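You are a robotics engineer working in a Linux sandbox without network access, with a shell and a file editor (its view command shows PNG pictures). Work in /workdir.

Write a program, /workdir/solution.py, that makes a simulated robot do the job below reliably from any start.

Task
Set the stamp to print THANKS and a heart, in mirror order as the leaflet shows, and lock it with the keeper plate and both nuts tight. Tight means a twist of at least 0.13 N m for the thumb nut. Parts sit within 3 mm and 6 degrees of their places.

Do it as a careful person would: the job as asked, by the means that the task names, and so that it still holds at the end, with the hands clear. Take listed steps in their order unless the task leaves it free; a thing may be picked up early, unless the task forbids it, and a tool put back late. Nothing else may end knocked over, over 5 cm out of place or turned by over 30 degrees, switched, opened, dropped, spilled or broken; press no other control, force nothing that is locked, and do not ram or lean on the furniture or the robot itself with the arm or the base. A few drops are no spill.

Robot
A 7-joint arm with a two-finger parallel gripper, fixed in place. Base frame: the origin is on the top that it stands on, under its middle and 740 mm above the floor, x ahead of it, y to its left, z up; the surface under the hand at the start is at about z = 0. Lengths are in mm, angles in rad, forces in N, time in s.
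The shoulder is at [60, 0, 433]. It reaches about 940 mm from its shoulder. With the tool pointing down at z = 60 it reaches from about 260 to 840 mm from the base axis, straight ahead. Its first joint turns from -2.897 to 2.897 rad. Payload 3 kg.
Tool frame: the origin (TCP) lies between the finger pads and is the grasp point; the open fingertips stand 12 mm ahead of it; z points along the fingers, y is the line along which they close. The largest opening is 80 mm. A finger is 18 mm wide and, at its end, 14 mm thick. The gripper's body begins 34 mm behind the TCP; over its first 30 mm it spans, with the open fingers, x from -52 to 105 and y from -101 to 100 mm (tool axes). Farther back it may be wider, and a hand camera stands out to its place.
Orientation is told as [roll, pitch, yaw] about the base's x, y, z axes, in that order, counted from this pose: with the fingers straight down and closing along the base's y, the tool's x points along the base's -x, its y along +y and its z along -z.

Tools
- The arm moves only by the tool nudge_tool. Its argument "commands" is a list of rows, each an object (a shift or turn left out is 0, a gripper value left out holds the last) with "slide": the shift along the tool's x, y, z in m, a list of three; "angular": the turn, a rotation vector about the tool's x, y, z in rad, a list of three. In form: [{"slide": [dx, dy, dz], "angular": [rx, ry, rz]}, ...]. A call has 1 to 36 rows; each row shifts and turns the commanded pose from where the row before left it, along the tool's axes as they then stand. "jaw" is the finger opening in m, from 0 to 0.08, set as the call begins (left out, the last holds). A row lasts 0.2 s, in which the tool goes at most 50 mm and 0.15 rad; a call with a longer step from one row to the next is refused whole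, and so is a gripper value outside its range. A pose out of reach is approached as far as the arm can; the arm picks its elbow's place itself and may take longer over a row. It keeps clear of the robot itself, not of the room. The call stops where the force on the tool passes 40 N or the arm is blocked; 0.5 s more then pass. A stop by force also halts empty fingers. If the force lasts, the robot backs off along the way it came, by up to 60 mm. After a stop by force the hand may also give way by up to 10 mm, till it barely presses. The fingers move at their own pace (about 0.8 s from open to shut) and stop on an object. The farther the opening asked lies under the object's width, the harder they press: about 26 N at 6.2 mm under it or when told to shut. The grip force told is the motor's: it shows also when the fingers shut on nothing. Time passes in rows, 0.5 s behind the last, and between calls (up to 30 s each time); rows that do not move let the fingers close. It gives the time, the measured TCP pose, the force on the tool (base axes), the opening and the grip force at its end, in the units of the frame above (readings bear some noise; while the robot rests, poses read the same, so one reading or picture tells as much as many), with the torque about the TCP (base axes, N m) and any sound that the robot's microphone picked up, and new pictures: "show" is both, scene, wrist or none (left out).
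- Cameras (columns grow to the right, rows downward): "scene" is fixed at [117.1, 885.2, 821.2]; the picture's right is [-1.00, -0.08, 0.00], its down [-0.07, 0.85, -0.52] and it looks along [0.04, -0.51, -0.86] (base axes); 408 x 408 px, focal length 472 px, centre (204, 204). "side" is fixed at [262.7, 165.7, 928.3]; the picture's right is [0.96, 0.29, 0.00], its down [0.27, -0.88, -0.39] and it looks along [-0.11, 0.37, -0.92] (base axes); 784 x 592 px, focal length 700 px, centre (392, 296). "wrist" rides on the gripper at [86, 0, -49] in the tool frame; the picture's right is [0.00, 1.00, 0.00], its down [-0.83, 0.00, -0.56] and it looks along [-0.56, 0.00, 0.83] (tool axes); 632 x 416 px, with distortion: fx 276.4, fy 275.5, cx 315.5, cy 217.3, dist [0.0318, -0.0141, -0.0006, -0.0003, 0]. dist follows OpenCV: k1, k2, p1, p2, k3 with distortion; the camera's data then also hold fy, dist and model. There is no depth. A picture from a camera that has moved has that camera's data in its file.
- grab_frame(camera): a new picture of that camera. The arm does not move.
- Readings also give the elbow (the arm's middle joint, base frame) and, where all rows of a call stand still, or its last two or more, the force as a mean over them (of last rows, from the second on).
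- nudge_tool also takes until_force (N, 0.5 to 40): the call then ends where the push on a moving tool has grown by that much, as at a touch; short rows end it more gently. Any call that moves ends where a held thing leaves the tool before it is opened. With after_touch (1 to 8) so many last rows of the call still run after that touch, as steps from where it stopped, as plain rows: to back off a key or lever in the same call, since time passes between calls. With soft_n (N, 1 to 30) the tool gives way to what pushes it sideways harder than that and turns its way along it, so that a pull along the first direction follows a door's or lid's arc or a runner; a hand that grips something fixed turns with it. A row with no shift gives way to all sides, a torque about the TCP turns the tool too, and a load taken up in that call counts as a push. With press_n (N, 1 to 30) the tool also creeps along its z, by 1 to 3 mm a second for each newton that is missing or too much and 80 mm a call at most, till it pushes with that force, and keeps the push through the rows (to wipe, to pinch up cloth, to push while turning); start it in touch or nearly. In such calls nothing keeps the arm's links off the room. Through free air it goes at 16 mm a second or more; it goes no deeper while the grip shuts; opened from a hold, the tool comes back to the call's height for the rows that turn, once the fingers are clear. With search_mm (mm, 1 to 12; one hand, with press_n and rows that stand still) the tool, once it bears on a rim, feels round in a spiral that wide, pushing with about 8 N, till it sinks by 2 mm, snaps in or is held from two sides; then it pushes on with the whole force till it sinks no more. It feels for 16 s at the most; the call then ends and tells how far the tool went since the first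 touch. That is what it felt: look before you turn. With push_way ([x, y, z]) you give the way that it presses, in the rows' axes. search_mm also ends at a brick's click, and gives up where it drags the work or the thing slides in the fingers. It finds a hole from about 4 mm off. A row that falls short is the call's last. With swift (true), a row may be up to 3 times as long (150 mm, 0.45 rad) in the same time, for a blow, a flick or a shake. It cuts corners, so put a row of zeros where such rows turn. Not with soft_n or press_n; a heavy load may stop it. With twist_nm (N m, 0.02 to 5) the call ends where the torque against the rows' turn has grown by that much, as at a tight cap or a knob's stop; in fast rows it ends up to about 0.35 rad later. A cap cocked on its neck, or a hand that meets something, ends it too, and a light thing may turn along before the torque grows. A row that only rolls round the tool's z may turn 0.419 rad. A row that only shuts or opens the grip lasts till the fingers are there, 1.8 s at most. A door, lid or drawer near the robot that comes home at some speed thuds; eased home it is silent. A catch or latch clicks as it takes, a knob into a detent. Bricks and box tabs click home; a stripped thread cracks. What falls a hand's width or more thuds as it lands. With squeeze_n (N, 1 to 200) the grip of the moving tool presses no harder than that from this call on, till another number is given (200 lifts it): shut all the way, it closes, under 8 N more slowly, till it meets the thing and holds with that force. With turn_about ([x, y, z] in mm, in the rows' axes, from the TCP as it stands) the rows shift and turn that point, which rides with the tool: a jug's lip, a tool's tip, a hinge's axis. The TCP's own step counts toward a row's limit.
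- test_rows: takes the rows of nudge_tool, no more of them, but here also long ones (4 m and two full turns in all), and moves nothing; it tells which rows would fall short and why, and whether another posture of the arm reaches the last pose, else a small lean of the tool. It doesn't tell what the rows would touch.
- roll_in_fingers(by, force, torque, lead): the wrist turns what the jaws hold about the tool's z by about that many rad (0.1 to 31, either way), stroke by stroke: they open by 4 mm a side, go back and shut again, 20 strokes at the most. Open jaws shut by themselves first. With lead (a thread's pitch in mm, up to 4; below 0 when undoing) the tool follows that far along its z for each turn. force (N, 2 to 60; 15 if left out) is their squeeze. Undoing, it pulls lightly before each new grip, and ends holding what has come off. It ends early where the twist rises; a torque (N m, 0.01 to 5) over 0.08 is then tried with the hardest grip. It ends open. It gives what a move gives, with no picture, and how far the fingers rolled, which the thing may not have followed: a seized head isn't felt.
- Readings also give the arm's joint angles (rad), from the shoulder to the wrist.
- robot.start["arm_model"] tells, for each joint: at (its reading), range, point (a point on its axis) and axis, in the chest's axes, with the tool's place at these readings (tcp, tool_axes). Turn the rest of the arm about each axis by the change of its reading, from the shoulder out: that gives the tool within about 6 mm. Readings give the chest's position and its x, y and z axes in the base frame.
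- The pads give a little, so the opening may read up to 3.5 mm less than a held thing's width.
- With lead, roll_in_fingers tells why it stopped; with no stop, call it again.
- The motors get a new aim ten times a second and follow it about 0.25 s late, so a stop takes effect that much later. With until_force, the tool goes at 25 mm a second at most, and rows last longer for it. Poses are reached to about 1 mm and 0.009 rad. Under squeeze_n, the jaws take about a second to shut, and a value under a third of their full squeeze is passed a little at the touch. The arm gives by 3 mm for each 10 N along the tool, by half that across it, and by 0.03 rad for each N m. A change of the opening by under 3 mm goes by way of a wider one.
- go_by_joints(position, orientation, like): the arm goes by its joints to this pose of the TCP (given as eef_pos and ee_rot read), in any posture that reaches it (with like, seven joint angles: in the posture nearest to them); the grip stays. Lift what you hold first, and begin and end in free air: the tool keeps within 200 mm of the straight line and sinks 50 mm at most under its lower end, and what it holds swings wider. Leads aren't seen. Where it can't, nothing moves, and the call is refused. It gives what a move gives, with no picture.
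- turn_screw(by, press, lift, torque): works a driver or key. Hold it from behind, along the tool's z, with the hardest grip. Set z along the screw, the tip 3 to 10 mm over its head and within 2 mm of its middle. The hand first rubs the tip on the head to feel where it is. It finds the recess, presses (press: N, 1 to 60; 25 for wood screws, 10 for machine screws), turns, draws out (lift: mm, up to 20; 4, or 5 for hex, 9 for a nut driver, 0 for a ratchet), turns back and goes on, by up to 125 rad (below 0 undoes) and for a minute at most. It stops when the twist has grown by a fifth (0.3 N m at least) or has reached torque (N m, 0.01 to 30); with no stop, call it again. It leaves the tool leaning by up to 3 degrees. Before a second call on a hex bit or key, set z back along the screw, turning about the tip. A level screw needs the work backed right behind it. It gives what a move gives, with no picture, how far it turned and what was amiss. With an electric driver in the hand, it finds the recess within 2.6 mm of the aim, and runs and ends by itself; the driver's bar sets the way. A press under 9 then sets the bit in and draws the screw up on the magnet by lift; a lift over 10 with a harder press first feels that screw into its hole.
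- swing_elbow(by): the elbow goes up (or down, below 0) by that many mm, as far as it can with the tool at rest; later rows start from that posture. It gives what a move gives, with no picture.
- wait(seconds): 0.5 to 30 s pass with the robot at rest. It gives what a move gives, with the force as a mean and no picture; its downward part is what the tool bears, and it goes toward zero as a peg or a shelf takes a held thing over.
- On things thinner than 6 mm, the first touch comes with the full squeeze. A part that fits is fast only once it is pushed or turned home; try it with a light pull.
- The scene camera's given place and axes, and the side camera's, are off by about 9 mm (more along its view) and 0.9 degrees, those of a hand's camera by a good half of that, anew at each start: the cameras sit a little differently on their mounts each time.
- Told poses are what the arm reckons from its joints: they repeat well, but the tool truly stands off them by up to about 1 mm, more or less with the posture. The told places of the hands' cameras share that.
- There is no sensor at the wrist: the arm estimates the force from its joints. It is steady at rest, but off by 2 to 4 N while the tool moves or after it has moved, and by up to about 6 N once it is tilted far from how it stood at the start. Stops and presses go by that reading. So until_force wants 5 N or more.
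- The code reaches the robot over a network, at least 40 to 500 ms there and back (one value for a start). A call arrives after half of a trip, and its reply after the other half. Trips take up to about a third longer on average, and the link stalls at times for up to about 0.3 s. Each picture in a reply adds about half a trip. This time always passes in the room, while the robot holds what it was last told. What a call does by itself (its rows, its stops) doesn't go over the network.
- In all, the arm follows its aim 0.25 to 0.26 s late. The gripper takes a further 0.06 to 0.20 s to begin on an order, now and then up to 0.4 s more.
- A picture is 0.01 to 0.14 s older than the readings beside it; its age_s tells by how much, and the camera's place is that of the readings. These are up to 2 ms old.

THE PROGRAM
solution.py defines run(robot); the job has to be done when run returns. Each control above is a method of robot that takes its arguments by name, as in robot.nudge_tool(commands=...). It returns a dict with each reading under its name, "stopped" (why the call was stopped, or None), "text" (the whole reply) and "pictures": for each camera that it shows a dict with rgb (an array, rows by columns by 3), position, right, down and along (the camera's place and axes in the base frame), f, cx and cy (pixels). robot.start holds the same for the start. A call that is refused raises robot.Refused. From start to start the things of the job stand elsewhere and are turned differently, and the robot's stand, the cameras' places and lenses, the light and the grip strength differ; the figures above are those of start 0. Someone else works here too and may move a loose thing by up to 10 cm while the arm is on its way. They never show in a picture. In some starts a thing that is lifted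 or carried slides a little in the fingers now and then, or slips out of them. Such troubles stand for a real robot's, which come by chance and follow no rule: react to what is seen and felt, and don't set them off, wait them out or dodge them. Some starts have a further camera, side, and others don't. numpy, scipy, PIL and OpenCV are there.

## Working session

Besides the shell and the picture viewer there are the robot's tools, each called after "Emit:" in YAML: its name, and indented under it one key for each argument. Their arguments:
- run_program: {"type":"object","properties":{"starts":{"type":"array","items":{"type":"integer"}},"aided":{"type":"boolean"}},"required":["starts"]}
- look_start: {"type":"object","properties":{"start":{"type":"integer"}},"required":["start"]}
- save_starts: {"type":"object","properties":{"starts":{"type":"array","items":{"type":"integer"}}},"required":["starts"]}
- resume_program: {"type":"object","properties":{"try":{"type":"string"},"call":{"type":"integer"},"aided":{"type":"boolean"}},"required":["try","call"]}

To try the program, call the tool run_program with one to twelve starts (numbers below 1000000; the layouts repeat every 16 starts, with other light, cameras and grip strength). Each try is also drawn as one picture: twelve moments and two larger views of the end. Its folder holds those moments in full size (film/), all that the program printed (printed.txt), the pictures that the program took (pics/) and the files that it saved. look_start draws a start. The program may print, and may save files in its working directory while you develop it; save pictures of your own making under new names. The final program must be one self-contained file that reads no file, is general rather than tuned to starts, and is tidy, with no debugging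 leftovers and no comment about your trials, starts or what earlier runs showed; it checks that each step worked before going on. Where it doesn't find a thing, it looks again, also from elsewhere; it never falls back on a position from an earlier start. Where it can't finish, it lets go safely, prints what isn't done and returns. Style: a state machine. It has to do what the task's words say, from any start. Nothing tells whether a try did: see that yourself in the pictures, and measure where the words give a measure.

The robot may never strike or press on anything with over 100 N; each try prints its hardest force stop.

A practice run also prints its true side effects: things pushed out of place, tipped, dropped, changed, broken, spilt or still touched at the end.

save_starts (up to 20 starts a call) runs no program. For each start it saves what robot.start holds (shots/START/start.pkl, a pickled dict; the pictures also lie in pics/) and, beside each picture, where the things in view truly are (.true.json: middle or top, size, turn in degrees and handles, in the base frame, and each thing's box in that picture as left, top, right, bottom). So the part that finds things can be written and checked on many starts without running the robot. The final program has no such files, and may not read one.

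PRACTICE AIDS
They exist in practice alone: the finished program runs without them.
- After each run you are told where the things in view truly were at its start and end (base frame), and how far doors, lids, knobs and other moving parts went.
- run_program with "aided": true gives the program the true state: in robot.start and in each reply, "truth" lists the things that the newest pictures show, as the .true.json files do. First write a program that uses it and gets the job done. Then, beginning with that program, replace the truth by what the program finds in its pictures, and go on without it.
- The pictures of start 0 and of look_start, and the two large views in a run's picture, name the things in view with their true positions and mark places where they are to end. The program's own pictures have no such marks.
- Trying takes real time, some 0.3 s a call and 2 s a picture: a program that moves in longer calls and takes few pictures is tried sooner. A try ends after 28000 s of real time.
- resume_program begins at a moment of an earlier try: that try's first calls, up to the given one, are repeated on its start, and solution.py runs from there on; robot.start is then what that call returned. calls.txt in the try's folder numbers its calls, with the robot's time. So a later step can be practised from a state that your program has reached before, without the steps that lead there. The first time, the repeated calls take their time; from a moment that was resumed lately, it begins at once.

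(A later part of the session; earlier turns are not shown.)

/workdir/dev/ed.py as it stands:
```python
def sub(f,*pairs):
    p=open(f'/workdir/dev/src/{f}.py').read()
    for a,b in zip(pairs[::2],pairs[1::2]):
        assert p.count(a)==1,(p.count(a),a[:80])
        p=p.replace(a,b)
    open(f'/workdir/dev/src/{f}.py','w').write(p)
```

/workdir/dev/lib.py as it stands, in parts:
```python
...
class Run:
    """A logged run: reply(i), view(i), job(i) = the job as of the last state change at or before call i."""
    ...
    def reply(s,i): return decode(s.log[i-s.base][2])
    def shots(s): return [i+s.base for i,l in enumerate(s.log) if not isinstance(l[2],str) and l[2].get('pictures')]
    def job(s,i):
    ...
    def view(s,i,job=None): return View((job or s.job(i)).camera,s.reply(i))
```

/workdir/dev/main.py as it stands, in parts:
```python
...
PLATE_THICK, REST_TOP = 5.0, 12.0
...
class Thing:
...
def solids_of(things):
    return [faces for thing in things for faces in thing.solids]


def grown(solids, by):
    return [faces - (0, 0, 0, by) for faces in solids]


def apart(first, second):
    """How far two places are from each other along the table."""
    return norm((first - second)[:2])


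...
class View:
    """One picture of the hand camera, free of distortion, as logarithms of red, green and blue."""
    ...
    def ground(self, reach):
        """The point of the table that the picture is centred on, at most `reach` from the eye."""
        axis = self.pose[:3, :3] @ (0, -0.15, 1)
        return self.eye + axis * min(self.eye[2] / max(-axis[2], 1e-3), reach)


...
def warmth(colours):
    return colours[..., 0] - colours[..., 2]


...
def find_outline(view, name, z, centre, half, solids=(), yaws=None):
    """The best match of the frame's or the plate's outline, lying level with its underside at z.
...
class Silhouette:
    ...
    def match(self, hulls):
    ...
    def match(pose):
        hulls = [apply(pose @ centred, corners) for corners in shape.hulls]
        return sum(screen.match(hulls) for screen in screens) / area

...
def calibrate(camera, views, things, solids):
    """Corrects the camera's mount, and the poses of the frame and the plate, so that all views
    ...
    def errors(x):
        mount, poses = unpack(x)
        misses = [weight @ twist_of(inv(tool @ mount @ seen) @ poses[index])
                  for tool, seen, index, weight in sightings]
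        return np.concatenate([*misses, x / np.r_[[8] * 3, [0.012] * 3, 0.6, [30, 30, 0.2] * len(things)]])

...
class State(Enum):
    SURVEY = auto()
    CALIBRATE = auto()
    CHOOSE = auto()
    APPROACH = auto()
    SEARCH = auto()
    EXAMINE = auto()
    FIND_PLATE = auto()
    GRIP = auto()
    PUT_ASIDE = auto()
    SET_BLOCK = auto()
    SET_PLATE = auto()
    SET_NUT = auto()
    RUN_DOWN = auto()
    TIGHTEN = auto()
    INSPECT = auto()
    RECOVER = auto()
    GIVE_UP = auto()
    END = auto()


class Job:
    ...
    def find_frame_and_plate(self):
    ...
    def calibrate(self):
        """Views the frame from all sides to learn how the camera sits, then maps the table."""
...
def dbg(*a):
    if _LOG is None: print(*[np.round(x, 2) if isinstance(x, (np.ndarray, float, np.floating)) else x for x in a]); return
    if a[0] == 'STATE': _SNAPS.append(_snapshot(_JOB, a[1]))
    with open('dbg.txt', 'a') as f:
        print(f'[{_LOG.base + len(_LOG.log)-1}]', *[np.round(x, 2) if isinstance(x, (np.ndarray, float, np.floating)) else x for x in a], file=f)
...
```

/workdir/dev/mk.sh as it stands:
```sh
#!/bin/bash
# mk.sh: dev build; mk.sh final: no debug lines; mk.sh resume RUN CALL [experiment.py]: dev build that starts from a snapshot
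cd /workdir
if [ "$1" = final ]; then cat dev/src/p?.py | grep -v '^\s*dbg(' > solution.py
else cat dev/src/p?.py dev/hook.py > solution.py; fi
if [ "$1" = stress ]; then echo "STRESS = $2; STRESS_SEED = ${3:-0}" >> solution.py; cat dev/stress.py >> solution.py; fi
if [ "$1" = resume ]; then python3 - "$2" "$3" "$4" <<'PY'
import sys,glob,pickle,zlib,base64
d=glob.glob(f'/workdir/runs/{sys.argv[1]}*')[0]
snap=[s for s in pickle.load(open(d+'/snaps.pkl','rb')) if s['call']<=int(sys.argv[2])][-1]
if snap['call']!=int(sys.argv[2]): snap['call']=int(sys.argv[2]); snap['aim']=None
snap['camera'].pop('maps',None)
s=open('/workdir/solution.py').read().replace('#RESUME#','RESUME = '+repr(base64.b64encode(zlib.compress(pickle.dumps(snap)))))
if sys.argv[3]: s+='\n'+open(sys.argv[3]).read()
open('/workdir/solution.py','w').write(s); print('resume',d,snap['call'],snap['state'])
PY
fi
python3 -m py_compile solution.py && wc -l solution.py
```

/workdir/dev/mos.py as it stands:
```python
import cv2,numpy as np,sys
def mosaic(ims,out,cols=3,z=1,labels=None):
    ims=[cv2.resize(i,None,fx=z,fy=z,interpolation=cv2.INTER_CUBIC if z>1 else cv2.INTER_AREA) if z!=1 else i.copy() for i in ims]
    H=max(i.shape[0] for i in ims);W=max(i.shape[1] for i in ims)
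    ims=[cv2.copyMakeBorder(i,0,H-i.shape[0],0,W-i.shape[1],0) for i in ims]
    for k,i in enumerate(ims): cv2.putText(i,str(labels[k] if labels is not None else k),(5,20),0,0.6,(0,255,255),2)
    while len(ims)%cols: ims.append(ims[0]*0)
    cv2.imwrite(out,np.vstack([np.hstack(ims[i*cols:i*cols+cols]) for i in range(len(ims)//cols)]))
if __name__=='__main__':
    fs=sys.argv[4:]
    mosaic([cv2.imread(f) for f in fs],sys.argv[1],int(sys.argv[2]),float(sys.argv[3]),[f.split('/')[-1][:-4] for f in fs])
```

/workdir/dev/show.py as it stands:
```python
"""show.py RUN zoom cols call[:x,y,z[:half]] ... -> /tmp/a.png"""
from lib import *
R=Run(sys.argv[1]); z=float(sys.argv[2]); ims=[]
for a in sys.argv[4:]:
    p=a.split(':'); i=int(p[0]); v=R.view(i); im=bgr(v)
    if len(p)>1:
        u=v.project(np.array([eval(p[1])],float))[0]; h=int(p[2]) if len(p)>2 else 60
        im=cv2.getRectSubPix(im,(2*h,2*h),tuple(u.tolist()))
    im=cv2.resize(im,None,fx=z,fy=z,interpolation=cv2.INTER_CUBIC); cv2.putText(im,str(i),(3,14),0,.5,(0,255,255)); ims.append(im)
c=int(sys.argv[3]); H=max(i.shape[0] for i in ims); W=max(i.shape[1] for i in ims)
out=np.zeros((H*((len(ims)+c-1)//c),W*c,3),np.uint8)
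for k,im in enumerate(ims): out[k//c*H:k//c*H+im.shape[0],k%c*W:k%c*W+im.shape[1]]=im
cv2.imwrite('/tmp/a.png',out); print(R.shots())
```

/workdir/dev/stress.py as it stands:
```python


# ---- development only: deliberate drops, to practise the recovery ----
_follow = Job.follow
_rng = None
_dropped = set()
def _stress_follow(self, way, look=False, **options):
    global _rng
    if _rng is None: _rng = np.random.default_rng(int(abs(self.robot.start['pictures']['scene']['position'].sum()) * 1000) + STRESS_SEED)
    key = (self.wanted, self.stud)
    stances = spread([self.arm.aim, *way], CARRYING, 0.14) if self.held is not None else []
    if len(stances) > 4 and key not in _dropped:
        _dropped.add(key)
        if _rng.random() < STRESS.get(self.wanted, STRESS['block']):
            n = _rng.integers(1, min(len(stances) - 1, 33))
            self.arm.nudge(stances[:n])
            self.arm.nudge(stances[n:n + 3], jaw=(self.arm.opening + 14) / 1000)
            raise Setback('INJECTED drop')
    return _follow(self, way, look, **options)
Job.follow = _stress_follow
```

View /tmp/a.png

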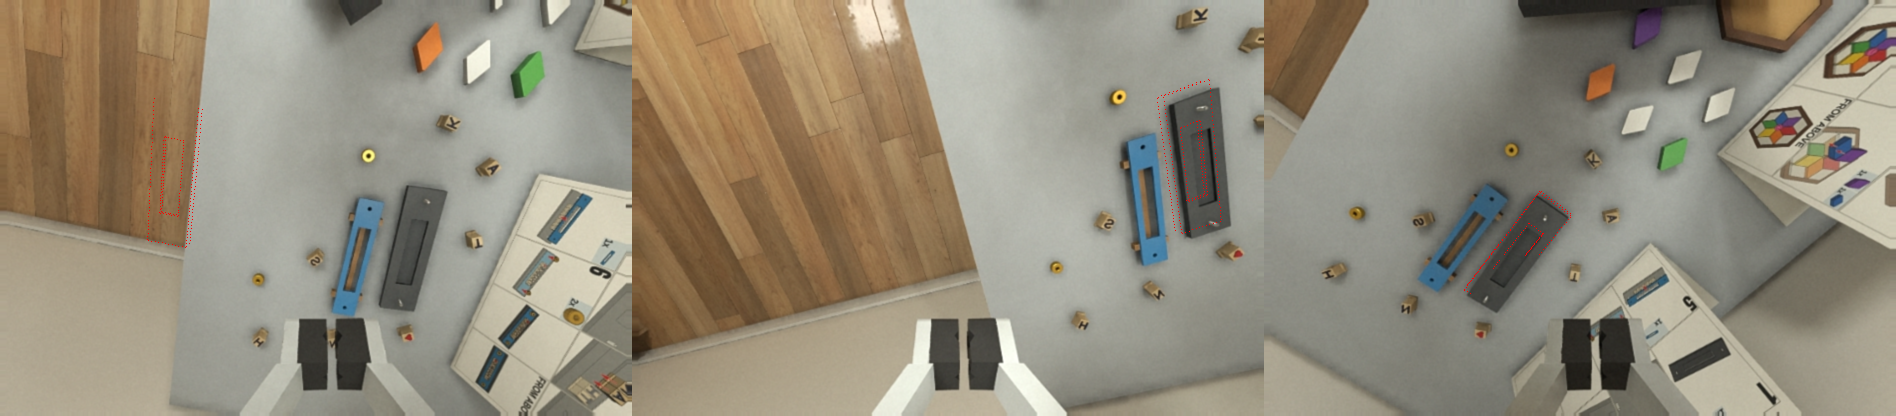

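```bash
cd /workdir/dev; cat > /tmp/e.py <<'EOF'
import sys; sys.path.insert(0,'/workdir/dev')
from ed import sub
sub('p2',
'''cv2.dilate((warmth(colours) < -0.45).astype''','''cv2.dilate((np.abs(warmth(colours)) > 0.45).astype''',
'''agree. Returns the height of the table and the number of sightings that agree."""''',
'''agree. Returns the height of the table and the number of views that agree on the frame."""''',
'''    agreeing = (norm(errors(x)[:-len(x)].reshape(-1, 6), axis=1) < 6).sum()
''','''    misses = norm(errors(x)[:-len(x)].reshape(-1, 6), axis=1)
    agreeing = sum(miss < 6 and things[index].name == 'frame' for miss, (_, _, index, _) in zip(misses, sightings))
''')
sub('p4',
'''        found = {}
        for name, z in (('plate', REST_TOP), ('frame', 0)):
            screens = grown(self.room.solids + solids_of(found.values()), 10)
            score, pose = max((find_outline(view, name, z, view.ground(600), 340, screens) for view, _ in self.pairs),
                              key=lambda match: match[0])
            dbg('   outline', name, score, pose[:3, 3])
            if score > 0.6:
                found[name] = Thing(name, pose)
''','''        """Each view gives its best match for each; the match that most views share counts."""
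        found = {}
        for name, z in (('plate', REST_TOP), ('frame', 0)):
            screens = grown(self.room.solids, 10) + grown(solids_of(found.values()), 3)
            matches = [find_outline(view, name, z, view.ground(600), 340, screens)
                       for pair in self.pairs for view in pair]
            votes = [sum(score ** 2 for score, other in matches if apart(other[:3, 3], pose[:3, 3]) < 28)
                     for _, pose in matches]
            best = np.argmax(np.add(votes, [score for score, _ in matches]))
            dbg('   outline', name, np.array([s for s, _ in matches]), np.array(votes), matches[best][1][:3, 3])
            if votes[best] > 0.6:
                found[name] = Thing(name, matches[best][1])
''',
'''if agreeing < 5:''','''if agreeing < 4:''')
EOF
python /tmp/e.py; cat > /tmp/t.py <<'EOF'
import sys; sys.path.insert(0,'/workdir/dev')
from lib import *
out=[]
main.dbg=lambda *a: out.append(a)
for d in sys.argv[1:]:
    R=Run(d); c=[s['call'] for s in R.snaps if s['state']=='CALIBRATE'][0]; e=[s['call'] for s in R.snaps if s['state']=='CHOOSE'][0]
    j=R.job(c); vs=[View(j.camera,R.reply(i)) for i in R.shots() if 0<i<=c]; j.pairs=list(zip(vs[::2],vs[1::2])); out.clear(); t=time.time()
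    f=j.find_frame_and_plate(); T=R.job(e); t=time.time()-t
    allv=[View(j.camera,R.reply(i)) for i in R.shots() if 0<i<=e]
    for _ in range(2): z,n=calibrate(j.camera,allv,[f['frame'],f['plate']],j.room.screens)
    print(d,'%.0fs'%t,*['%s %s v%.1f off %.0f'%(o[1],(o[2]*100).astype(int),o[3].max(),apart(o[4],getattr(T,o[1]).place)) for o in out],n,'%.1f'%apart(f['frame'].place,T.frame.place))
EOF
(python /tmp/t.py 031_start44 029_start28 031_start47 027_start31 031_start41 031_start40 031_start45 031_start43 031_start42 > /tmp/o1 &  python /tmp/t.py 030_start30 030_start33 030_start34 030_start35 030_start36 030_start37 030_start39 031_start38 029_start32 > /tmp/o2; wait); cat /tmp/o1 /tmp/o2
```

```text
031_start44 16s plate [34 54 80 80 79 80] v3.0 off 3 frame [53 68 59 73 59 70] v2.1 off 434 5 444.2
029_start28 18s plate [36 57 79 79 79 80] v3.0 off 5 frame [48 64 71 72 63 84] v2.4 off 6 8 0.1
031_start47 17s plate [50 32 21 21 70 49] v1.1 off 10 frame [76 84 82 80 85 86] v4.1 off 13 10 0.0
027_start31 18s plate [53 33 25 22 70 48] v1.2 off 7 frame [77 82 83 82 83 84] v4.1 off 12 9 0.0
031_start41 16s plate [77 61 60 43 74 44] v2.3 off 4 frame [80 79 77 60 87 87] v3.8 off 4 8 0.0
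031_start40 16s plate [56 74 75 74 80 80] v3.3 off 9 frame [44 57 85 85 88 87] v3.0 off 11 9 0.0
031_start45 15s plate [77 78 74 73 80 81] v3.6 off 6 frame [62 81 84 83 86 86] v4.0 off 6 9 0.0
031_start43 15s plate [57 71 76 76 79 80] v3.3 off 2 frame [60 76 47 45 66 85] v1.3 off 2 10 0.0
031_start42 15s plate [75 75 73 71 80 81] v3.5 off 9 frame [68 84 83 84 84 85] v4.0 off 9 8 0.0
030_start30 16s plate [70 77 73 73 79 80] v3.4 off 9 frame [55 64 84 83 86 87] v2.9 off 8 9 0.0
030_start33 18s plate [77 76 72 60 80 70] v3.2 off 5 frame [77 74 73 64 74 77] v3.3 off 3 8 0.0
030_start34 17s plate [78 78 77 76 80 81] v3.7 off 3 frame [59 63 76 76 85 84] v2.6 off 4 10 0.0
030_start35 18s plate [60 75 75 75 80 81] v3.4 off 9 frame [69 84 85 68 84 85] v3.8 off 14 9 0.0
030_start36 16s plate [77 79 73 63 80 82] v3.5 off 3 frame [81 79 78 68 82 80] v3.7 off 3 9 0.0
030_start37 16s plate [79 76 76 75 72 61] v3.3 off 3 frame [68 66 72 65 65 49] v2.5 off 4 8 0.0
030_start39 16s plate [67 53 79 70 81 70] v3.0 off 11 frame [84 85 82 84 86 86] v4.4 off 11 10 0.0
031_start38 15s plate [73 74 73 72 80 81] v3.5 off 9 frame [85 83 86 86 84 84] v4.3 off 17 9 0.0
029_start32 15s plate [72 73 79 79 80 81] v3.6 off 5 frame [84 85 80 83 84 84] v4.2 off 8 8 0.0
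```

```bash
cd /workdir; dev/mk.sh; for s in 030_start37 031_start41 031_start42; do grep -v "lumps\|  measure\|built\|refit" runs/$s/dbg.txt | grep -B6 -A2 "SETBACK" | cut -c1-120; echo; done
```

```text
2307 solution.py
[15] STATE APPROACH T 46.0
[16]    grip [-41.08 257.3   30.93   0.    -0.42   4.78] False 21.7 47.95 17.82 1 17.14
[17] STATE GRIP T 70.0
[22]    shut [ 0.54  0.39 -0.03 -0.   -0.   -0.  ] 26.2 34.5
[22] STATE PUT_ASIDE T 78.6
[23]    aside [302.59 267.35  30.9    0.    -0.42   3.67] 0.0
[25] SETBACK stopped in row 1: the held thing left the tool; the commanded pose is now the measured one
[25] STATE RECOVER T 84.9
[26]    DROPPED [296.36 263.44  14.5    1.  ]

[334] STATE APPROACH nut 585.3
[335]    grip [  96.24 -238.83   17.07    0.     -0.25    1.05] False 20.4 37.4 10.25 1 26.07
[336] STATE GRIP nut 589.1
[341]    shut [-0.28 -0.25 -0.17  0.   -0.    0.  ] 20.2 27.1
[341] STATE PUT_ASIDE nut 597.6
[342]    aside [ 100.68 -370.96   16.9     0.     -0.25    1.61] 0.0
[344] SETBACK stopped in row 1: the held thing left the tool; the commanded pose is now the measured one
[344] STATE RECOVER nut 602.1
[345]    DROPPED [ 100.68 -369.47   15.42    1.  ]
--
[359]    down [ -0.24   0.36   1.97  -0.32  -0.02 178.98] [1.5, -0.9, 3.0] True
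[360] STATE SET_NUT nut 625.6
[362]    load [ 0.3   0.08 -0.26 -0.01  0.49 -0.  ] 1.0 19.8
[366]    down [ -0.46  -0.11   1.45   0.61  -0.21 178.98] [-0.2, -1.2, 0.7] True
[367] STATE RUN_DOWN nut 634.1
[369]    nut [-100.    -0.    24.5] 0.38
[369] SETBACK the nut is not on the stud
[369] STATE RECOVER nut 636.7
[371] STATE CHOOSE nut 639.5
--
[400] STATE SET_NUT nut 688.5
[402]    load [-0.61 -0.12  0.02  0.01  0.71 -0.  ] 1.0 19.8
[407]    down [   0.      0.35    1.99   -0.11   -0.05 -149.35] [0.9, 0.4, 0.3] True
[408] STATE SET_NUT nut 700.1
[410]    load [-0.37 -0.06 -0.26  0.01 -0.1  -0.  ] 0.98 19.8
[415]    down [  -0.91   -0.1    -6.1    -0.38   -0.13 -148.94] [0.2, 1.4, 1.4] False
[415] SETBACK the nut does not take the thread this way up
[415] STATE RECOVER nut 708.6
[417] STATE PUT_ASIDE nut 711.0

[334] STATE APPROACH nut 537.5
[335]    grip [310.52  86.58  16.1    0.    -0.12   2.09] False 20.4 37.4 9.58 2 31.39
[336] STATE GRIP nut 542.3
[341]    shut [ 0.39 -0.26 -0.1  -0.   -0.    0.  ] 20.7 35.8
[341] STATE PUT_ASIDE nut 550.2
[342]    aside [302.98 273.42  16.     0.    -0.12   2.6 ] 0.0
[344] SETBACK stopped in row 3: the held thing left the tool; the commanded pose is now the measured one
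[344] STATE RECOVER nut 555.1
[345]    DROPPED [302.4  273.2   10.31   1.  ]
```

```bash
cd /workdir; cat > /tmp/t.py <<'EOF'
import pickle,glob
for d in sorted(glob.glob('/workdir/runs/0[23]*_start*')):
    try: log=pickle.load(open(d+'/log.pkl','rb'))
    except Exception: continue
    for i,(n,kw,r) in enumerate(log):
        if isinstance(r,dict) and r.get('stopped') and 'left the tool' in r['stopped']:
            k=max(j for j in range(i) if log[j][1].get('jaw')==0)
            p=[l[2] for l in log[:i] if isinstance(l[2],dict) and 'grip_width' in l[2]][-1]
            print(d[-11:],i,'rows',len(kw['commands']),r['stopped'][11:18],'UF' if 'until_force' in kw else '  ','t %.1f'%(r['clock']-log[k][2]['clock']),'w',log[k][2]['grip_width'],p['grip_width'],r['grip_width'],'z',p['eef_pos'][2],r['eef_pos'][2])
EOF
python /tmp/t.py
```

```text
Traceback (most recent call last):
  File "/tmp/t.py", line 9, in <module>
    print(d[-11:],i,'rows',len(kw['commands']),r['stopped'][11:18],'UF' if 'until_force' in kw else '  ','t %.1f'%(r['clock']-log[k][2]['clock']),'w',log[k][2]['grip_width'],p['grip_width'],r['grip_width'],'z',p['eef_pos'][2],r['eef_pos'][2])
                               ~~^^^^^^^^^^^^
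KeyError: 'commands'
```

```bash
cd /workdir; sed -i "s/len(kw\['commands'\])/len(kw.get('commands',[]))/" /tmp/t.py; python /tmp/t.py | tail -32
```

```text
/021_start0 111 rows 0 ing lef    t 3.2 w 21.3 0.0 0.0 z 67.3 67.1
023_start10 26 rows 3 row 3:     t 1.3 w 16.6 16.6 0.0 z 34.3 65.1
023_start10 692 rows 8 row 8:     t 2.4 w 20.5 20.5 0.0 z 14.2 61.4
023_start10 710 rows 18 row 3:  UF t 2.7 w 10.7 10.7 0.0 z 22.9 65.5
023_start10 728 rows 18 row 3:  UF t 3.0 w 10.7 10.7 0.0 z 22.8 69.3
023_start10 776 rows 24 row 9:     t 2.7 w 19.4 19.4 0.0 z 23.3 68.6
027_start16 40 rows 33 row 11:    t 3.4 w 21.4 21.4 0.0 z 21.6 68.1
027_start16 102 rows 18 row 15:    t 4.3 w 21.4 21.4 0.0 z 20.6 65.7
027_start16 213 rows 12 row 8:  UF t 9.1 w 43.2 43.2 21.4 z 49.2 34.6
027_start24 178 rows 6 row 6:     t 1.9 w 43.0 43.0 0.0 z 24.6 64.8
027_start24 199 rows 13 row 12:    t 3.1 w 9.8 9.8 0.0 z 25.2 55.4
027_start24 247 rows 21 row 14:    t 3.5 w 19.8 19.8 0.0 z 18.6 65.0
027_start31 203 rows 16 row 11:    t 2.9 w 43.2 43.2 0.0 z 25.4 63.6
027_start31 398 rows 9 row 8:     t 2.2 w 19.8 19.8 0.0 z 14.6 61.0
028_start18 119 rows 13 row 12:    t 2.9 w 21.4 21.4 0.0 z 20.7 66.7
028_start18 134 rows 10 row 10:    t 2.9 w 21.4 21.4 0.0 z 20.6 66.1
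028_start18 275 rows 8 row 7:     t 2.0 w 19.6 19.6 0.0 z 14.9 61.6
029_start28 42 rows 19 row 13:    t 3.2 w 21.2 21.2 0.0 z 21.7 68.8
029_start28 81 rows 1 row 1:     t 5.6 w 21.3 0.0 0.0 z 67.0 67.0
029_start32 162 rows 6 row 6:     t 2.3 w 43.4 43.4 0.0 z 24.8 64.7
029_start33 303 rows 13 row 11:    t 4.5 w 43.0 43.0 0.0 z 115.8 66.8
030_start30 24 rows 28 row 27:    t 6.3 w 21.3 21.3 0.0 z 20.9 67.4
030_start30 47 rows 16 row 16:    t 4.7 w 21.3 21.3 0.0 z 31.2 36.9
030_start30 212 rows 14 row 14:    t 4.0 w 17.3 17.3 0.0 z 21.2 36.4
030_start33 166 rows 12 row 9:     t 2.7 w 21.4 21.4 0.0 z 22.7 68.4
030_start37 25 rows 9 row 1:  UF t 6.3 w 26.2 0.0 0.0 z 45.0 45.1
030_start39 348 rows 13 row 7:     t 2.3 w 20.5 20.5 0.0 z 18.0 64.6
030_start43 155 rows 1 row 1:     t 7.0 w 21.5 0.0 0.0 z 67.9 67.8
031_start41 344 rows 9 row 1:  UF t 4.5 w 20.2 0.0 0.0 z 32.0 32.1
031_start42 344 rows 9 row 3:  UF t 4.9 w 20.7 20.6 0.0 z 30.0 26.3
031_start45 195 rows 5 row 5:     t 2.7 w 43.4 43.4 0.0 z 24.4 64.6
```

```bash
cd /workdir; awk '/STATE APPROACH plate/{f=1} /STATE APPROACH nut/{f=0} f' runs/031_start45/dbg.txt | grep -v "lumps\|built\|refit" | cut -c1-130 | head -40; python dev/show.py 031_start45 1.5 4 189:490,150,12:130 199:490,150,12:130 204:490,150,12:130 208:490,150,12:130 | tail -1 | cut -c1-400
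```

```text
[187] STATE APPROACH plate 284.1
[188]    grip [490.16 153.74  24.43   0.     0.     0.  ] True 43.4 57.4 2.08 1 33.06
[189]    measure plate [490.08 153.91  11.63] 0.04 0.0 0.92
[189] STATE GRIP plate 285.9
[193]    shut [ 0.12 -0.21 -0.03 -0.    0.    0.  ] 43.4 21.1
[193] STATE SET_PLATE plate 292.8
[195] SETBACK stopped in row 5: the held thing left the tool; the commanded pose is now the measured one
[195] STATE RECOVER plate 295.5
[196]    DROPPED [511.68 185.07  51.83   1.  ]
[197] STATE EXAMINE plate 297.5
[199] STATE FIND_PLATE plate 299.0
[206]    plate? 0.78 [510.71 185.13   7.85  -0.36  -0.01   0.06] 20.68 0.93
[206] STATE APPROACH plate 310.2
[207]    grip [511.35 173.86  25.34  -0.21   0.     0.06] False 10.2 26.45 13.3 1 38.83
[208]    measure plate [511.17 185.43   6.67] 3.25 20.39 0.89
[208] STATE GRIP plate 318.3
[215]    shut [ 0.79 -0.46 -1.66 -0.    0.    0.  ] 9.8 21.0
[215] STATE PUT_ASIDE plate 327.8
[216]    aside [586.35  45.21  11.63   0.    -0.     0.38] 0.0
[220] STATE CHOOSE plate 335.2
[222] STATE APPROACH plate 338.2
[222] STATE SEARCH plate 338.2
[222] STATE EXAMINE plate 338.2
[224] STATE FIND_PLATE plate 340.4
[231]    plate? 0.79 [578.92  60.36  -0.31  -0.    -0.     0.38] 0.14 1.0
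[231] STATE APPROACH plate 350.0
[232]    grip [578.92  60.36  13.93   0.     0.     0.38] True 43.4 57.4 3.78 1 18.26
[233]    measure plate [579.21  60.22  -0.37] 21.68 0.0 0.98
[233] STATE GRIP plate 357.9
[237]    shut [ 0.29 -0.22  0.07  0.   -0.    0.  ] 43.4 20.5
[237] STATE SET_PLATE plate 364.9
[239]    load [-0.07 -0.07  0.18 -0.05 -0.01  0.05] 0.78 43.4
[242]    down [ 0.91  0.43 -0.22  0.24 -0.01 -0.14] [-0.5, -0.2, 1.4] True
[244] STATE CHOOSE plate 375.7
[0, 2, 3, 4, 5, 6, 7, 9, 11, 13, 15, 17, 26, 28, 34, 41, 43, 51, 62, 64, 72, 78, 88, 90, 98, 108, 110, 119, 132, 134, 141, 149, 151, 157, 166, 173, 182, 187, 189, 195, 199, 200, 202, 204, 206, 208, 220, 222, 224, 225, 227, 229, 231, 233, 239, 244, 246, 253, 259, 265, 272, 279, 288, 294, 302, 311, 321, 329, 340, 355, 362, 366, 370, 374, 378, 382, 387, 394, 402, 408, 414, 423, 429, 438, 444, 451, 46
```

```bash
cd /workdir; ls; ls dev dev/src; wc -l dev/src/*.py solution.py; cat dev/mk.sh
```

```text
__pycache__
dev
pics
runs
shots
solution.py
start0
dev:
b13.pkl
cal13.pkl
calls.py
ed.py
exp_base.py
fit1.py
fit2.py
glyph0.npy
glyph1.npy
glyph2.npy
glyph3.npy
glyph4.npy
glyph5.npy
glyph6.npy
hook.py
lay.py
leaf0.pkl
leaf1.pkl
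leaf10.pkl
leaf11.pkl
leaf2.pkl
leaf3.pkl
leaf4.pkl
leaf5.pkl
leaf6.pkl
leaf7.pkl
leaf8.pkl
leaf9.pkl
lib.py
main.py
meas.py
mk.sh
mos.py
mount13.pkl
old
replay8.py
show.py
showlog.py
src
stats.py
stress.py
sum.sh
summ.py
t1.py
t10.py
t11.py
t12.py
t13.py
t14.py
t15.py
t16.py
t17.py
t18.py
t19.py
t2.py
t20.py
t21.py
t22.py
t23.py
t24.py
t25.py
t26.py
t27.py
t28.py
t29.py
t3.py
t30.py
t31.py
t32.py
t33.py
t34.py
t35.py
t36.py
t37.py
t4.py
t5.py
t6.py
t7.py
t8.py
t9.py
x1.py
x10.py
x2.py
x3.py
x4.py
x5.py
x6.py
x7.py
x8.py
x9.py

dev/src:
p1.py
p2.py
p3.py
p4.py
   347 dev/src/p1.py
   519 dev/src/p2.py
   296 dev/src/p3.py
  1073 dev/src/p4.py
  2307 solution.py
  4542 total
#!/bin/bash
# mk.sh: dev build; mk.sh final: no debug lines; mk.sh resume RUN CALL [experiment.py]: dev build that starts from a snapshot
cd /workdir
if [ "$1" = final ]; then cat dev/src/p?.py | grep -v '^\s*dbg(' > solution.py
else cat dev/src/p?.py dev/hook.py > solution.py; fi
if [ "$1" = stress ]; then echo "STRESS = $2; STRESS_SEED = ${3:-0}" >> solution.py; cat dev/stress.py >> solution.py; fi
if [ "$1" = resume ]; then python3 - "$2" "$3" "$4" <<'PY'
import sys,glob,pickle,zlib,base64
d=glob.glob(f'/workdir/runs/{sys.argv[1]}*')[0]
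snap=[s for s in pickle.load(open(d+'/snaps.pkl','rb')) if s['call']<=int(sys.argv[2])][-1]
if snap['call']!=int(sys.argv[2]): snap['call']=int(sys.argv[2]); snap['aim']=None
snap['camera'].pop('maps',None)
s=open('/workdir/solution.py').read().replace('#RESUME#','RESUME = '+repr(base64.b64encode(zlib.compress(pickle.dumps(snap)))))
if sys.argv[3]: s+='\n'+open(sys.argv[3]).read()
open('/workdir/solution.py','w').write(s); print('resume',d,snap['call'],snap['state'])
PY
fi
python3 -m py_compile solution.py && wc -l solution.py
```

```bash
cd /workdir; cat dev/src/p1.py
```

```text
"""Set a stamp to print THANKS and a heart, and lock it with its keeper plate and thumb nuts.

Lengths are in mm, angles in rad. A *pose* is a 4 x 4 rigid transform. A *stance* is a tool pose
written as [x, y, z, roll, pitch, yaw], with the yaw unwrapped into the range of the last joint.
"""
import functools
import itertools
from dataclasses import dataclass, field, replace
from enum import Enum, auto

import cv2
import numpy as np
from numpy.linalg import inv, norm
from scipy.optimize import least_squares
from scipy.spatial import ConvexHull
from scipy.spatial.transform import Rotation

# ---------------------------------------------------------------------------------------------
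# Geometry
# ---------------------------------------------------------------------------------------------

X, Y, Z = np.eye(3)
FINGERS_DOWN = np.diag([-1.0, 1.0, -1.0])
FLIP = np.diag([-1.0, -1.0, 1.0, 1.0])                # half a turn about z


def rigid(shift=(0, 0, 0), turn=(0, 0, 0)):
    pose = np.eye(4)
    pose[:3, :3] = cv2.Rodrigues(np.array(turn, float))[0]
    pose[:3, 3] = shift
    return pose


def upright(x, y, z, yaw):
    return rigid((x, y, z), yaw * Z)


def twist_of(pose):
    """The shift and the rotation vector of a pose, as six numbers."""
    return np.r_[pose[:3, 3], Rotation.from_matrix(pose[:3, :3]).as_rotvec()]


def yaw_of(pose):
    return np.arctan2(pose[1, 0], pose[0, 0])


def tilt_of(pose):
    return np.arccos(np.clip(pose[2, 2], -1, 1))


def apply(pose, points):
    return np.asarray(points) @ pose[:3, :3].T + pose[:3, 3]


def wrap(angle):
    return (angle + np.pi) % (2 * np.pi) - np.pi


def heading(yaw):
    return np.array([np.cos(yaw), np.sin(yaw), 0.0])


def pose_of(stance):
    pose = rigid(stance[:3])
    pose[:3, :3] = Rotation.from_euler('xyz', stance[3:]).as_matrix() @ FINGERS_DOWN
    return pose


def box(xs, ys, zs):
    """A box as its lowest and its highest corner."""
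    return np.sort(np.array([xs, ys, zs], float), axis=1).T


def slab(half_x, half_y, z0, z1, x=0.0, y=0.0):
    return box((x - half_x, x + half_x), (y - half_y, y + half_y), (z0, z1))


def box_points(corners, spacing):
    """Points along the twelve edges of a box."""
    ticks = [np.linspace(a, b, int(np.ceil((b - a) / spacing)) + 1) for a, b in corners.T]
    grid = np.stack(np.meshgrid(*ticks), -1).reshape(-1, 3)
    return grid[((grid == corners[0]) | (grid == corners[1])).sum(1) >= 2]


def solid(pose, corners):
    """A posed box as a convex solid: one row (normal, offset) for each face."""
    faces = np.r_[np.c_[np.eye(3), -corners[1]], np.c_[-np.eye(3), corners[0]]]
    return faces @ inv(pose)


def distance(points, solids):
    """For each point, a lower bound on its distance from the solids; negative inside one."""
    if not len(solids):
        return np.full(len(points), np.inf)
    faces = np.asarray(solids)
    return (faces[..., :3] @ points.T + faces[..., 3:]).max(1).min(0)


def hidden(points, eye, solids, grow=0.0):
    """Which points have a solid between them and the eye."""
    out = np.zeros(len(points), bool)
    for faces in solids:
        at_eye = (faces[:, :3] @ eye + faces[:, 3] - grow)[:, None]
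        slope = faces[:, :3] @ (points - eye).T
        cross = -at_eye / np.where(np.abs(slope) < 1e-9, 1e-9, slope)
        enter = np.where(slope <= -1e-9, cross, 0).max(0, initial=0)
        leave = np.where(slope > -1e-9, cross, 1).min(0, initial=1)
        out |= enter < leave
    return out


# ---------------------------------------------------------------------------------------------
# The parts. Each has its origin in the middle of its underside.
# ---------------------------------------------------------------------------------------------

FRAME_TOP, POCKET_FLOOR, POCKET_END, POCKET_SIDE = 14.0, 8.0, 64.4, 15.6
STUD_X, STUD_TOP = 100.0, 28.5
PLATE_THICK, REST_TOP = 5.0, 12.0
BLOCK_LONG, BLOCK_FACE, BLOCK_TOP, GLYPH_LEVEL = 18.0, 23.4, 25.0, 24.0
NUT_HIGH = 11.0
NUT_OVER = rigid(NUT_HIGH * Z, np.pi * X)          # turns a nut over
LEAFLET_WIDTH, LEAFLET_LEAN = 420.0, np.radians(30)

STROKES = {
    'T': [[(-5.7, 7.2), (5.7, 7.2)], [(0, 7.2), (0, -7.2)]],
    'H': [[(-5.4, -7.2), (-5.4, 7.2)], [(5.4, -7.2), (5.4, 7.2)], [(-5.4, 0), (5.4, 0)]],
    'A': [[(-5.4, -7.2), (0, 7.2), (5.4, -7.2)], [(-3.6, -3), (3.6, -3)]],
    'N': [[(-5.4, 7.2), (-5.4, -7.2), (5.4, 7.2), (5.4, -7.2)]],
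    'K': [[(5.4, -7.2), (5.4, 7.2)], [(-5, 7.2), (5.4, -1.2)], [(1.5, 1.5), (-5.4, -7.2)]],
    'S': [[(-5.2, 5.2), (-2.5, 7.2), (2.5, 7.2), (5.3, 5), (5, 1.7), (-5, -1.7), (-5.3, -5),
           (-2.5, -7.2), (2.5, -7.2), (5.2, -5.2)]],
}
GLYPHS = (*STROKES, 'heart')          # in the order of setting, from the frame's +x end
SAME_UPSIDE_DOWN = ('H', 'N', 'S')
INK_SCALE, INK_MIDDLE = 10, 160       # pixels per mm, and the middle, of a drawn glyph


def draw_glyph(name):
    ink = np.zeros((2 * INK_MIDDLE + 1,) * 2, np.uint8)

    def pixels(points):
        return np.round(np.array(points) * INK_SCALE + INK_MIDDLE).astype(np.int32)

    if name == 'heart':
        for lobe in pixels([(-3.3, 2.8), (3.3, 2.8)]):
            cv2.circle(ink, lobe.tolist(), round(4.1 * INK_SCALE), 255, -1)
        cv2.fillConvexPoly(ink, pixels([(-6.4, 0.1), (0, 3), (6.4, 0.1), (0, -7.4)]), 255)
    else:
        cv2.polylines(ink, [pixels(line) for line in STROKES[name]], False, 255, 3 * INK_SCALE)
    return ink


def edges(points, along, first, second):
    """Edge samples: point, direction, and two normals that must both face the camera."""
    return np.stack(np.broadcast_arrays(points, along, first, second), 1).astype(float)


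def rectangle(half_x, half_y, z, spacing):
    """Points on a level rectangle, and the outward normal at each."""
    points, normals = [], []
    for out, reach, span in ((X, half_x, half_y), (Y, half_y, half_x)):
        count = int(np.ceil(2 * span / spacing))
        ticks = np.linspace(-span + 1.5, span - 1.5, count)[:, None] * np.cross(Z, out)
        for side in (1, -1):
            points.append(side * reach * out + ticks + z * Z)
            normals.append(np.tile(side * out, (count, 1)))
    return np.vstack(points), np.vstack(normals)


def circle(radius, z, count, x=0.0):
    normals = np.array([heading(a) for a in np.arange(count) * 2 * np.pi / count])
    return radius * normals + (x, 0, z), normals


def step_edges(outline, drop, inward=False):
    """The rim of a wall that falls from an outline, and the wall's foot."""
    points, normals = outline
    wall = -normals if inward else normals
    along = np.cross(Z, normals)
    return np.vstack([edges(points, along, Z, -wall), edges(points, along, Z, wall),
                      edges(points - drop * Z, along, wall, wall)])


def box_edges(corners, spacing):
    """The twelve edges of a box, each as a crease and as an outline seen from either face."""
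    out = []
    for a, b in itertools.combinations(range(3), 2):
        c = 3 - a - b
        low, high = corners[:, c]
        ticks = np.linspace(low + 1.5, high - 1.5, int(np.ceil((high - low) / spacing)))
        for i, j in itertools.product((0, 1), repeat=2):
            points = np.zeros((len(ticks), 3))
            points[:, a], points[:, b], points[:, c] = corners[i, a], corners[j, b], ticks
            first, second = (2 * i - 1) * np.eye(3)[a], (2 * j - 1) * np.eye(3)[b]
            for s, t in ((1, -1), (-1, 1), (1, 1)):
                out.append(edges(points, np.eye(3)[c], s * first, t * second))
    return np.vstack(out)


@dataclass(eq=False)
class Shape:
    edges: np.ndarray
    boxes: list                        # the room that it takes
    opaque: list                       # boxes that hide its own edges
    hulls: tuple = ()                  # the corners of the convex pieces that make its silhouette
    pinches: tuple = ()                # boxes that the pads can press on
    rounding: float = 0.0              # by how much its edges seem to wander with the light


def frame_shape():
    lines = [step_edges(rectangle(120, 34, FRAME_TOP, 6), FRAME_TOP),
             step_edges(rectangle(POCKET_END, POCKET_SIDE, FRAME_TOP, 5),
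                        FRAME_TOP - POCKET_FLOOR, inward=True)]
    studs = [slab(3, 3, FRAME_TOP, STUD_TOP, x) for x in (STUD_X, -STUD_X)]
    return Shape(np.vstack(lines), [slab(120, 34, 0, FRAME_TOP), *studs], studs)


def plate_shape():
    lines = [step_edges(rectangle(116, 22, PLATE_THICK, 6), PLATE_THICK),
             step_edges(rectangle(64.7, 11.8, PLATE_THICK, 5), PLATE_THICK, inward=True)]
    for x in (STUD_X, -STUD_X):
        points, normals = circle(3.6, PLATE_THICK, 10, x)
        lines.append(edges(points, np.cross(Z, normals), Z, Z))
    bars = [slab(116, 5.1, 0, PLATE_THICK, y=y) for y in (16.9, -16.9)]
    ends = [slab(25.6, 22, 0, PLATE_THICK, x) for x in (90.4, -90.4)]
    return Shape(np.vstack(lines), bars + ends, bars + ends, pinches=[slab(116, 21.7, 0, PLATE_THICK), *bars])


def block_shape(name):
    boxes = [slab(8.8, 10.85, 0.2, BLOCK_FACE - 0.15), slab(8.8, 14.85, 0.2, 5.8)]
    lines = np.vstack([box_edges(corners, 2.0) for corners in boxes])
    points, along, first, second = lines.transpose(1, 0, 2)
    far_rim = (points[:, 2] > 23) & (second[:, 2] > 0) & ((first * points).sum(1) < 0)
    second[far_rim] -= first[far_rim]                # the glyph hides it at a low angle
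    underside = (points[:, 2] < 0.3) & (along[:, 1] > 0)
    lines = [lines[(np.abs(points[:, 1]) > 11.5) | (points[:, 2] > 6.5) | underside]]
    for contour in cv2.findContours(draw_glyph(name), cv2.RETR_LIST, cv2.CHAIN_APPROX_NONE)[0]:
        ring = np.c_[(contour[:, 0] - INK_MIDDLE) / INK_SCALE, np.zeros(len(contour))]
        along = np.roll(ring, -6, 0) - np.roll(ring, 6, 0)
        ring, along = ring[::15], (along / norm(along, axis=1)[:, None])[::15]
        out = np.cross(Z, along)
        lines += [edges(ring + BLOCK_FACE * Z, along, Z, out), edges(ring + BLOCK_TOP * Z, along, Z, -out)]
    return Shape(np.vstack(lines), [slab(9, 11, 0, BLOCK_TOP), slab(9, 15, 0, 6)], boxes,
                 [box_points(corners, 999) for corners in boxes],
                 [slab(8.85, 14.85, 0.15, 5.8), slab(8.85, 10.85, 0.15, BLOCK_TOP - 0.15)])


def nut_shape():
    """The nut's outline from any side: the rings of its chamfers, its flanks and its hole."""
    slopes = ((0, -9), (9, -9), (9, 0), (9, 9), (0, 9))
    lines = []
    for side in (1, -1):
        rings = ((9.65, 0), (10.35 - side / 4, 1), (10.35 + side / 4, NUT_HIGH - 1), (9.65, NUT_HIGH))
        for (radius, z), faces in zip(rings, itertools.pairwise(slopes)):
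            points, normals = circle(radius, z, 38)
            below, above = (out * normals + up * Z for out, up in faces)
            lines.append(edges(points, np.cross(Z, normals), side * below, -side * above))
        for z in (3, NUT_HIGH / 2, NUT_HIGH - 3):
            points, normals = circle(10.6, z, 24)
            ahead = 0.15 * side * np.cross(Z, normals)
            lines.append(edges(points, Z, ahead + normals, ahead - normals))
        points, normals = circle(3.3, NUT_HIGH / 2 + side * 4.6, 18)
        lines.append(edges(points, np.cross(Z, normals), -0.3 * side * Z - normals, side * Z + normals / 4))
        points, normals = circle(3.85, NUT_HIGH / 2 + side * 5.4, 18)
        lines.append(edges(points, np.cross(Z, normals), 0.3 * side * Z - normals, 0.3 * side * Z + normals))
    return Shape(np.vstack(lines), [slab(11, 11, 0, NUT_HIGH)], [],
                 [np.vstack([circle(10.4, z, 16)[0] for z in (0.3, NUT_HIGH - 0.3)])],
                 [slab(10.2, 10.2, 0.15, NUT_HIGH - 0.15)], rounding=0.7)


def rest_shape():
    bars = [slab(84, 7, 0, REST_TOP), slab(7, 30, 0, REST_TOP, 78), slab(7, 30, 0, REST_TOP, -78)]
    return Shape(np.zeros((0, 4, 3)), bars, [])


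SHAPES = {'frame': frame_shape(), 'plate': plate_shape(), 'rest': rest_shape(), 'nut': nut_shape(),
          'lump': Shape(np.zeros((0, 4, 3)), [slab(17, 17, 0, 30)], []),
          **{name: block_shape(name) for name in GLYPHS}}


@dataclass(eq=False)
class Thing:
    name: str
    pose: np.ndarray
    scores: dict = field(default_factory=dict)     # how much it looked like each kind of part
    seen_from: float = np.inf                      # distance of the camera that gave the scores
    measured: bool = False                         # its model was fitted to a close view

    @property
    def shape(self):
        return SHAPES[self.name]

    @property
    def place(self):
        return self.pose[:3, 3]

    @property
    def middle(self):
        return apply(self.pose, (np.min(self.shape.boxes, (0, 1)) + np.max(self.shape.boxes, (0, 1))) / 2)

    @property
    def corners(self):
        return apply(self.pose, np.vstack([box_points(corners, 999) for corners in self.shape.pinches]))

    @property
    def solids(self):
        return [solid(self.pose, corners) for corners in self.shape.boxes]


def solids_of(things):
    return [faces for thing in things for faces in thing.solids]


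def grown(solids, by):
    return [faces - (0, 0, 0, by) for faces in solids]


def apart(first, second):
    """How far two places are from each other along the table."""
    return norm((first - second)[:2])


def equal_poses(thing):
    """The poses in which a part is the same as it is now, as far as gripping it goes."""
    count = 6 if thing.name == 'nut' else 1 + (thing.name in SAME_UPSIDE_DOWN)
    return [thing.pose @ rigid(turn=k * (np.pi / 6 if thing.name == 'nut' else np.pi) * Z) for k in range(count)]


def leaflet_solid(pose, left, right):
    """A leaflet's stand. The pose lies on its bottom edge, with y pointing behind it."""
    faces = [(1, 0, 0, -right), (-1, 0, 0, left), (0, 1, 0, -198), (0, 0, 1, -268), (0, 0, -1, -50),
             (0, -np.cos(LEAFLET_LEAN), np.sin(LEAFLET_LEAN), 0)]
    return np.array(faces) @ inv(pose)


def finger_boxes(opening):
    """The two fingers in the tool frame: a pad, and a shank that flares toward the hand."""
    steps = ((9, 1.8, 14, -12, 12), (10, 4, 19, -12, 4), (10, 6, 28, -22, -6), (12, 12, 42, -36, -16))
    return [box((-x, x), (side * (opening / 2 + inner), side * (opening / 2 + outer)), (z0, z1))
            for side in (1, -1) for x, inner, outer, z0, z1 in steps]


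@functools.cache
def finger_points(opening, spacing):
    return np.vstack([box_points(corners, spacing) for corners in finger_boxes(opening)])
```

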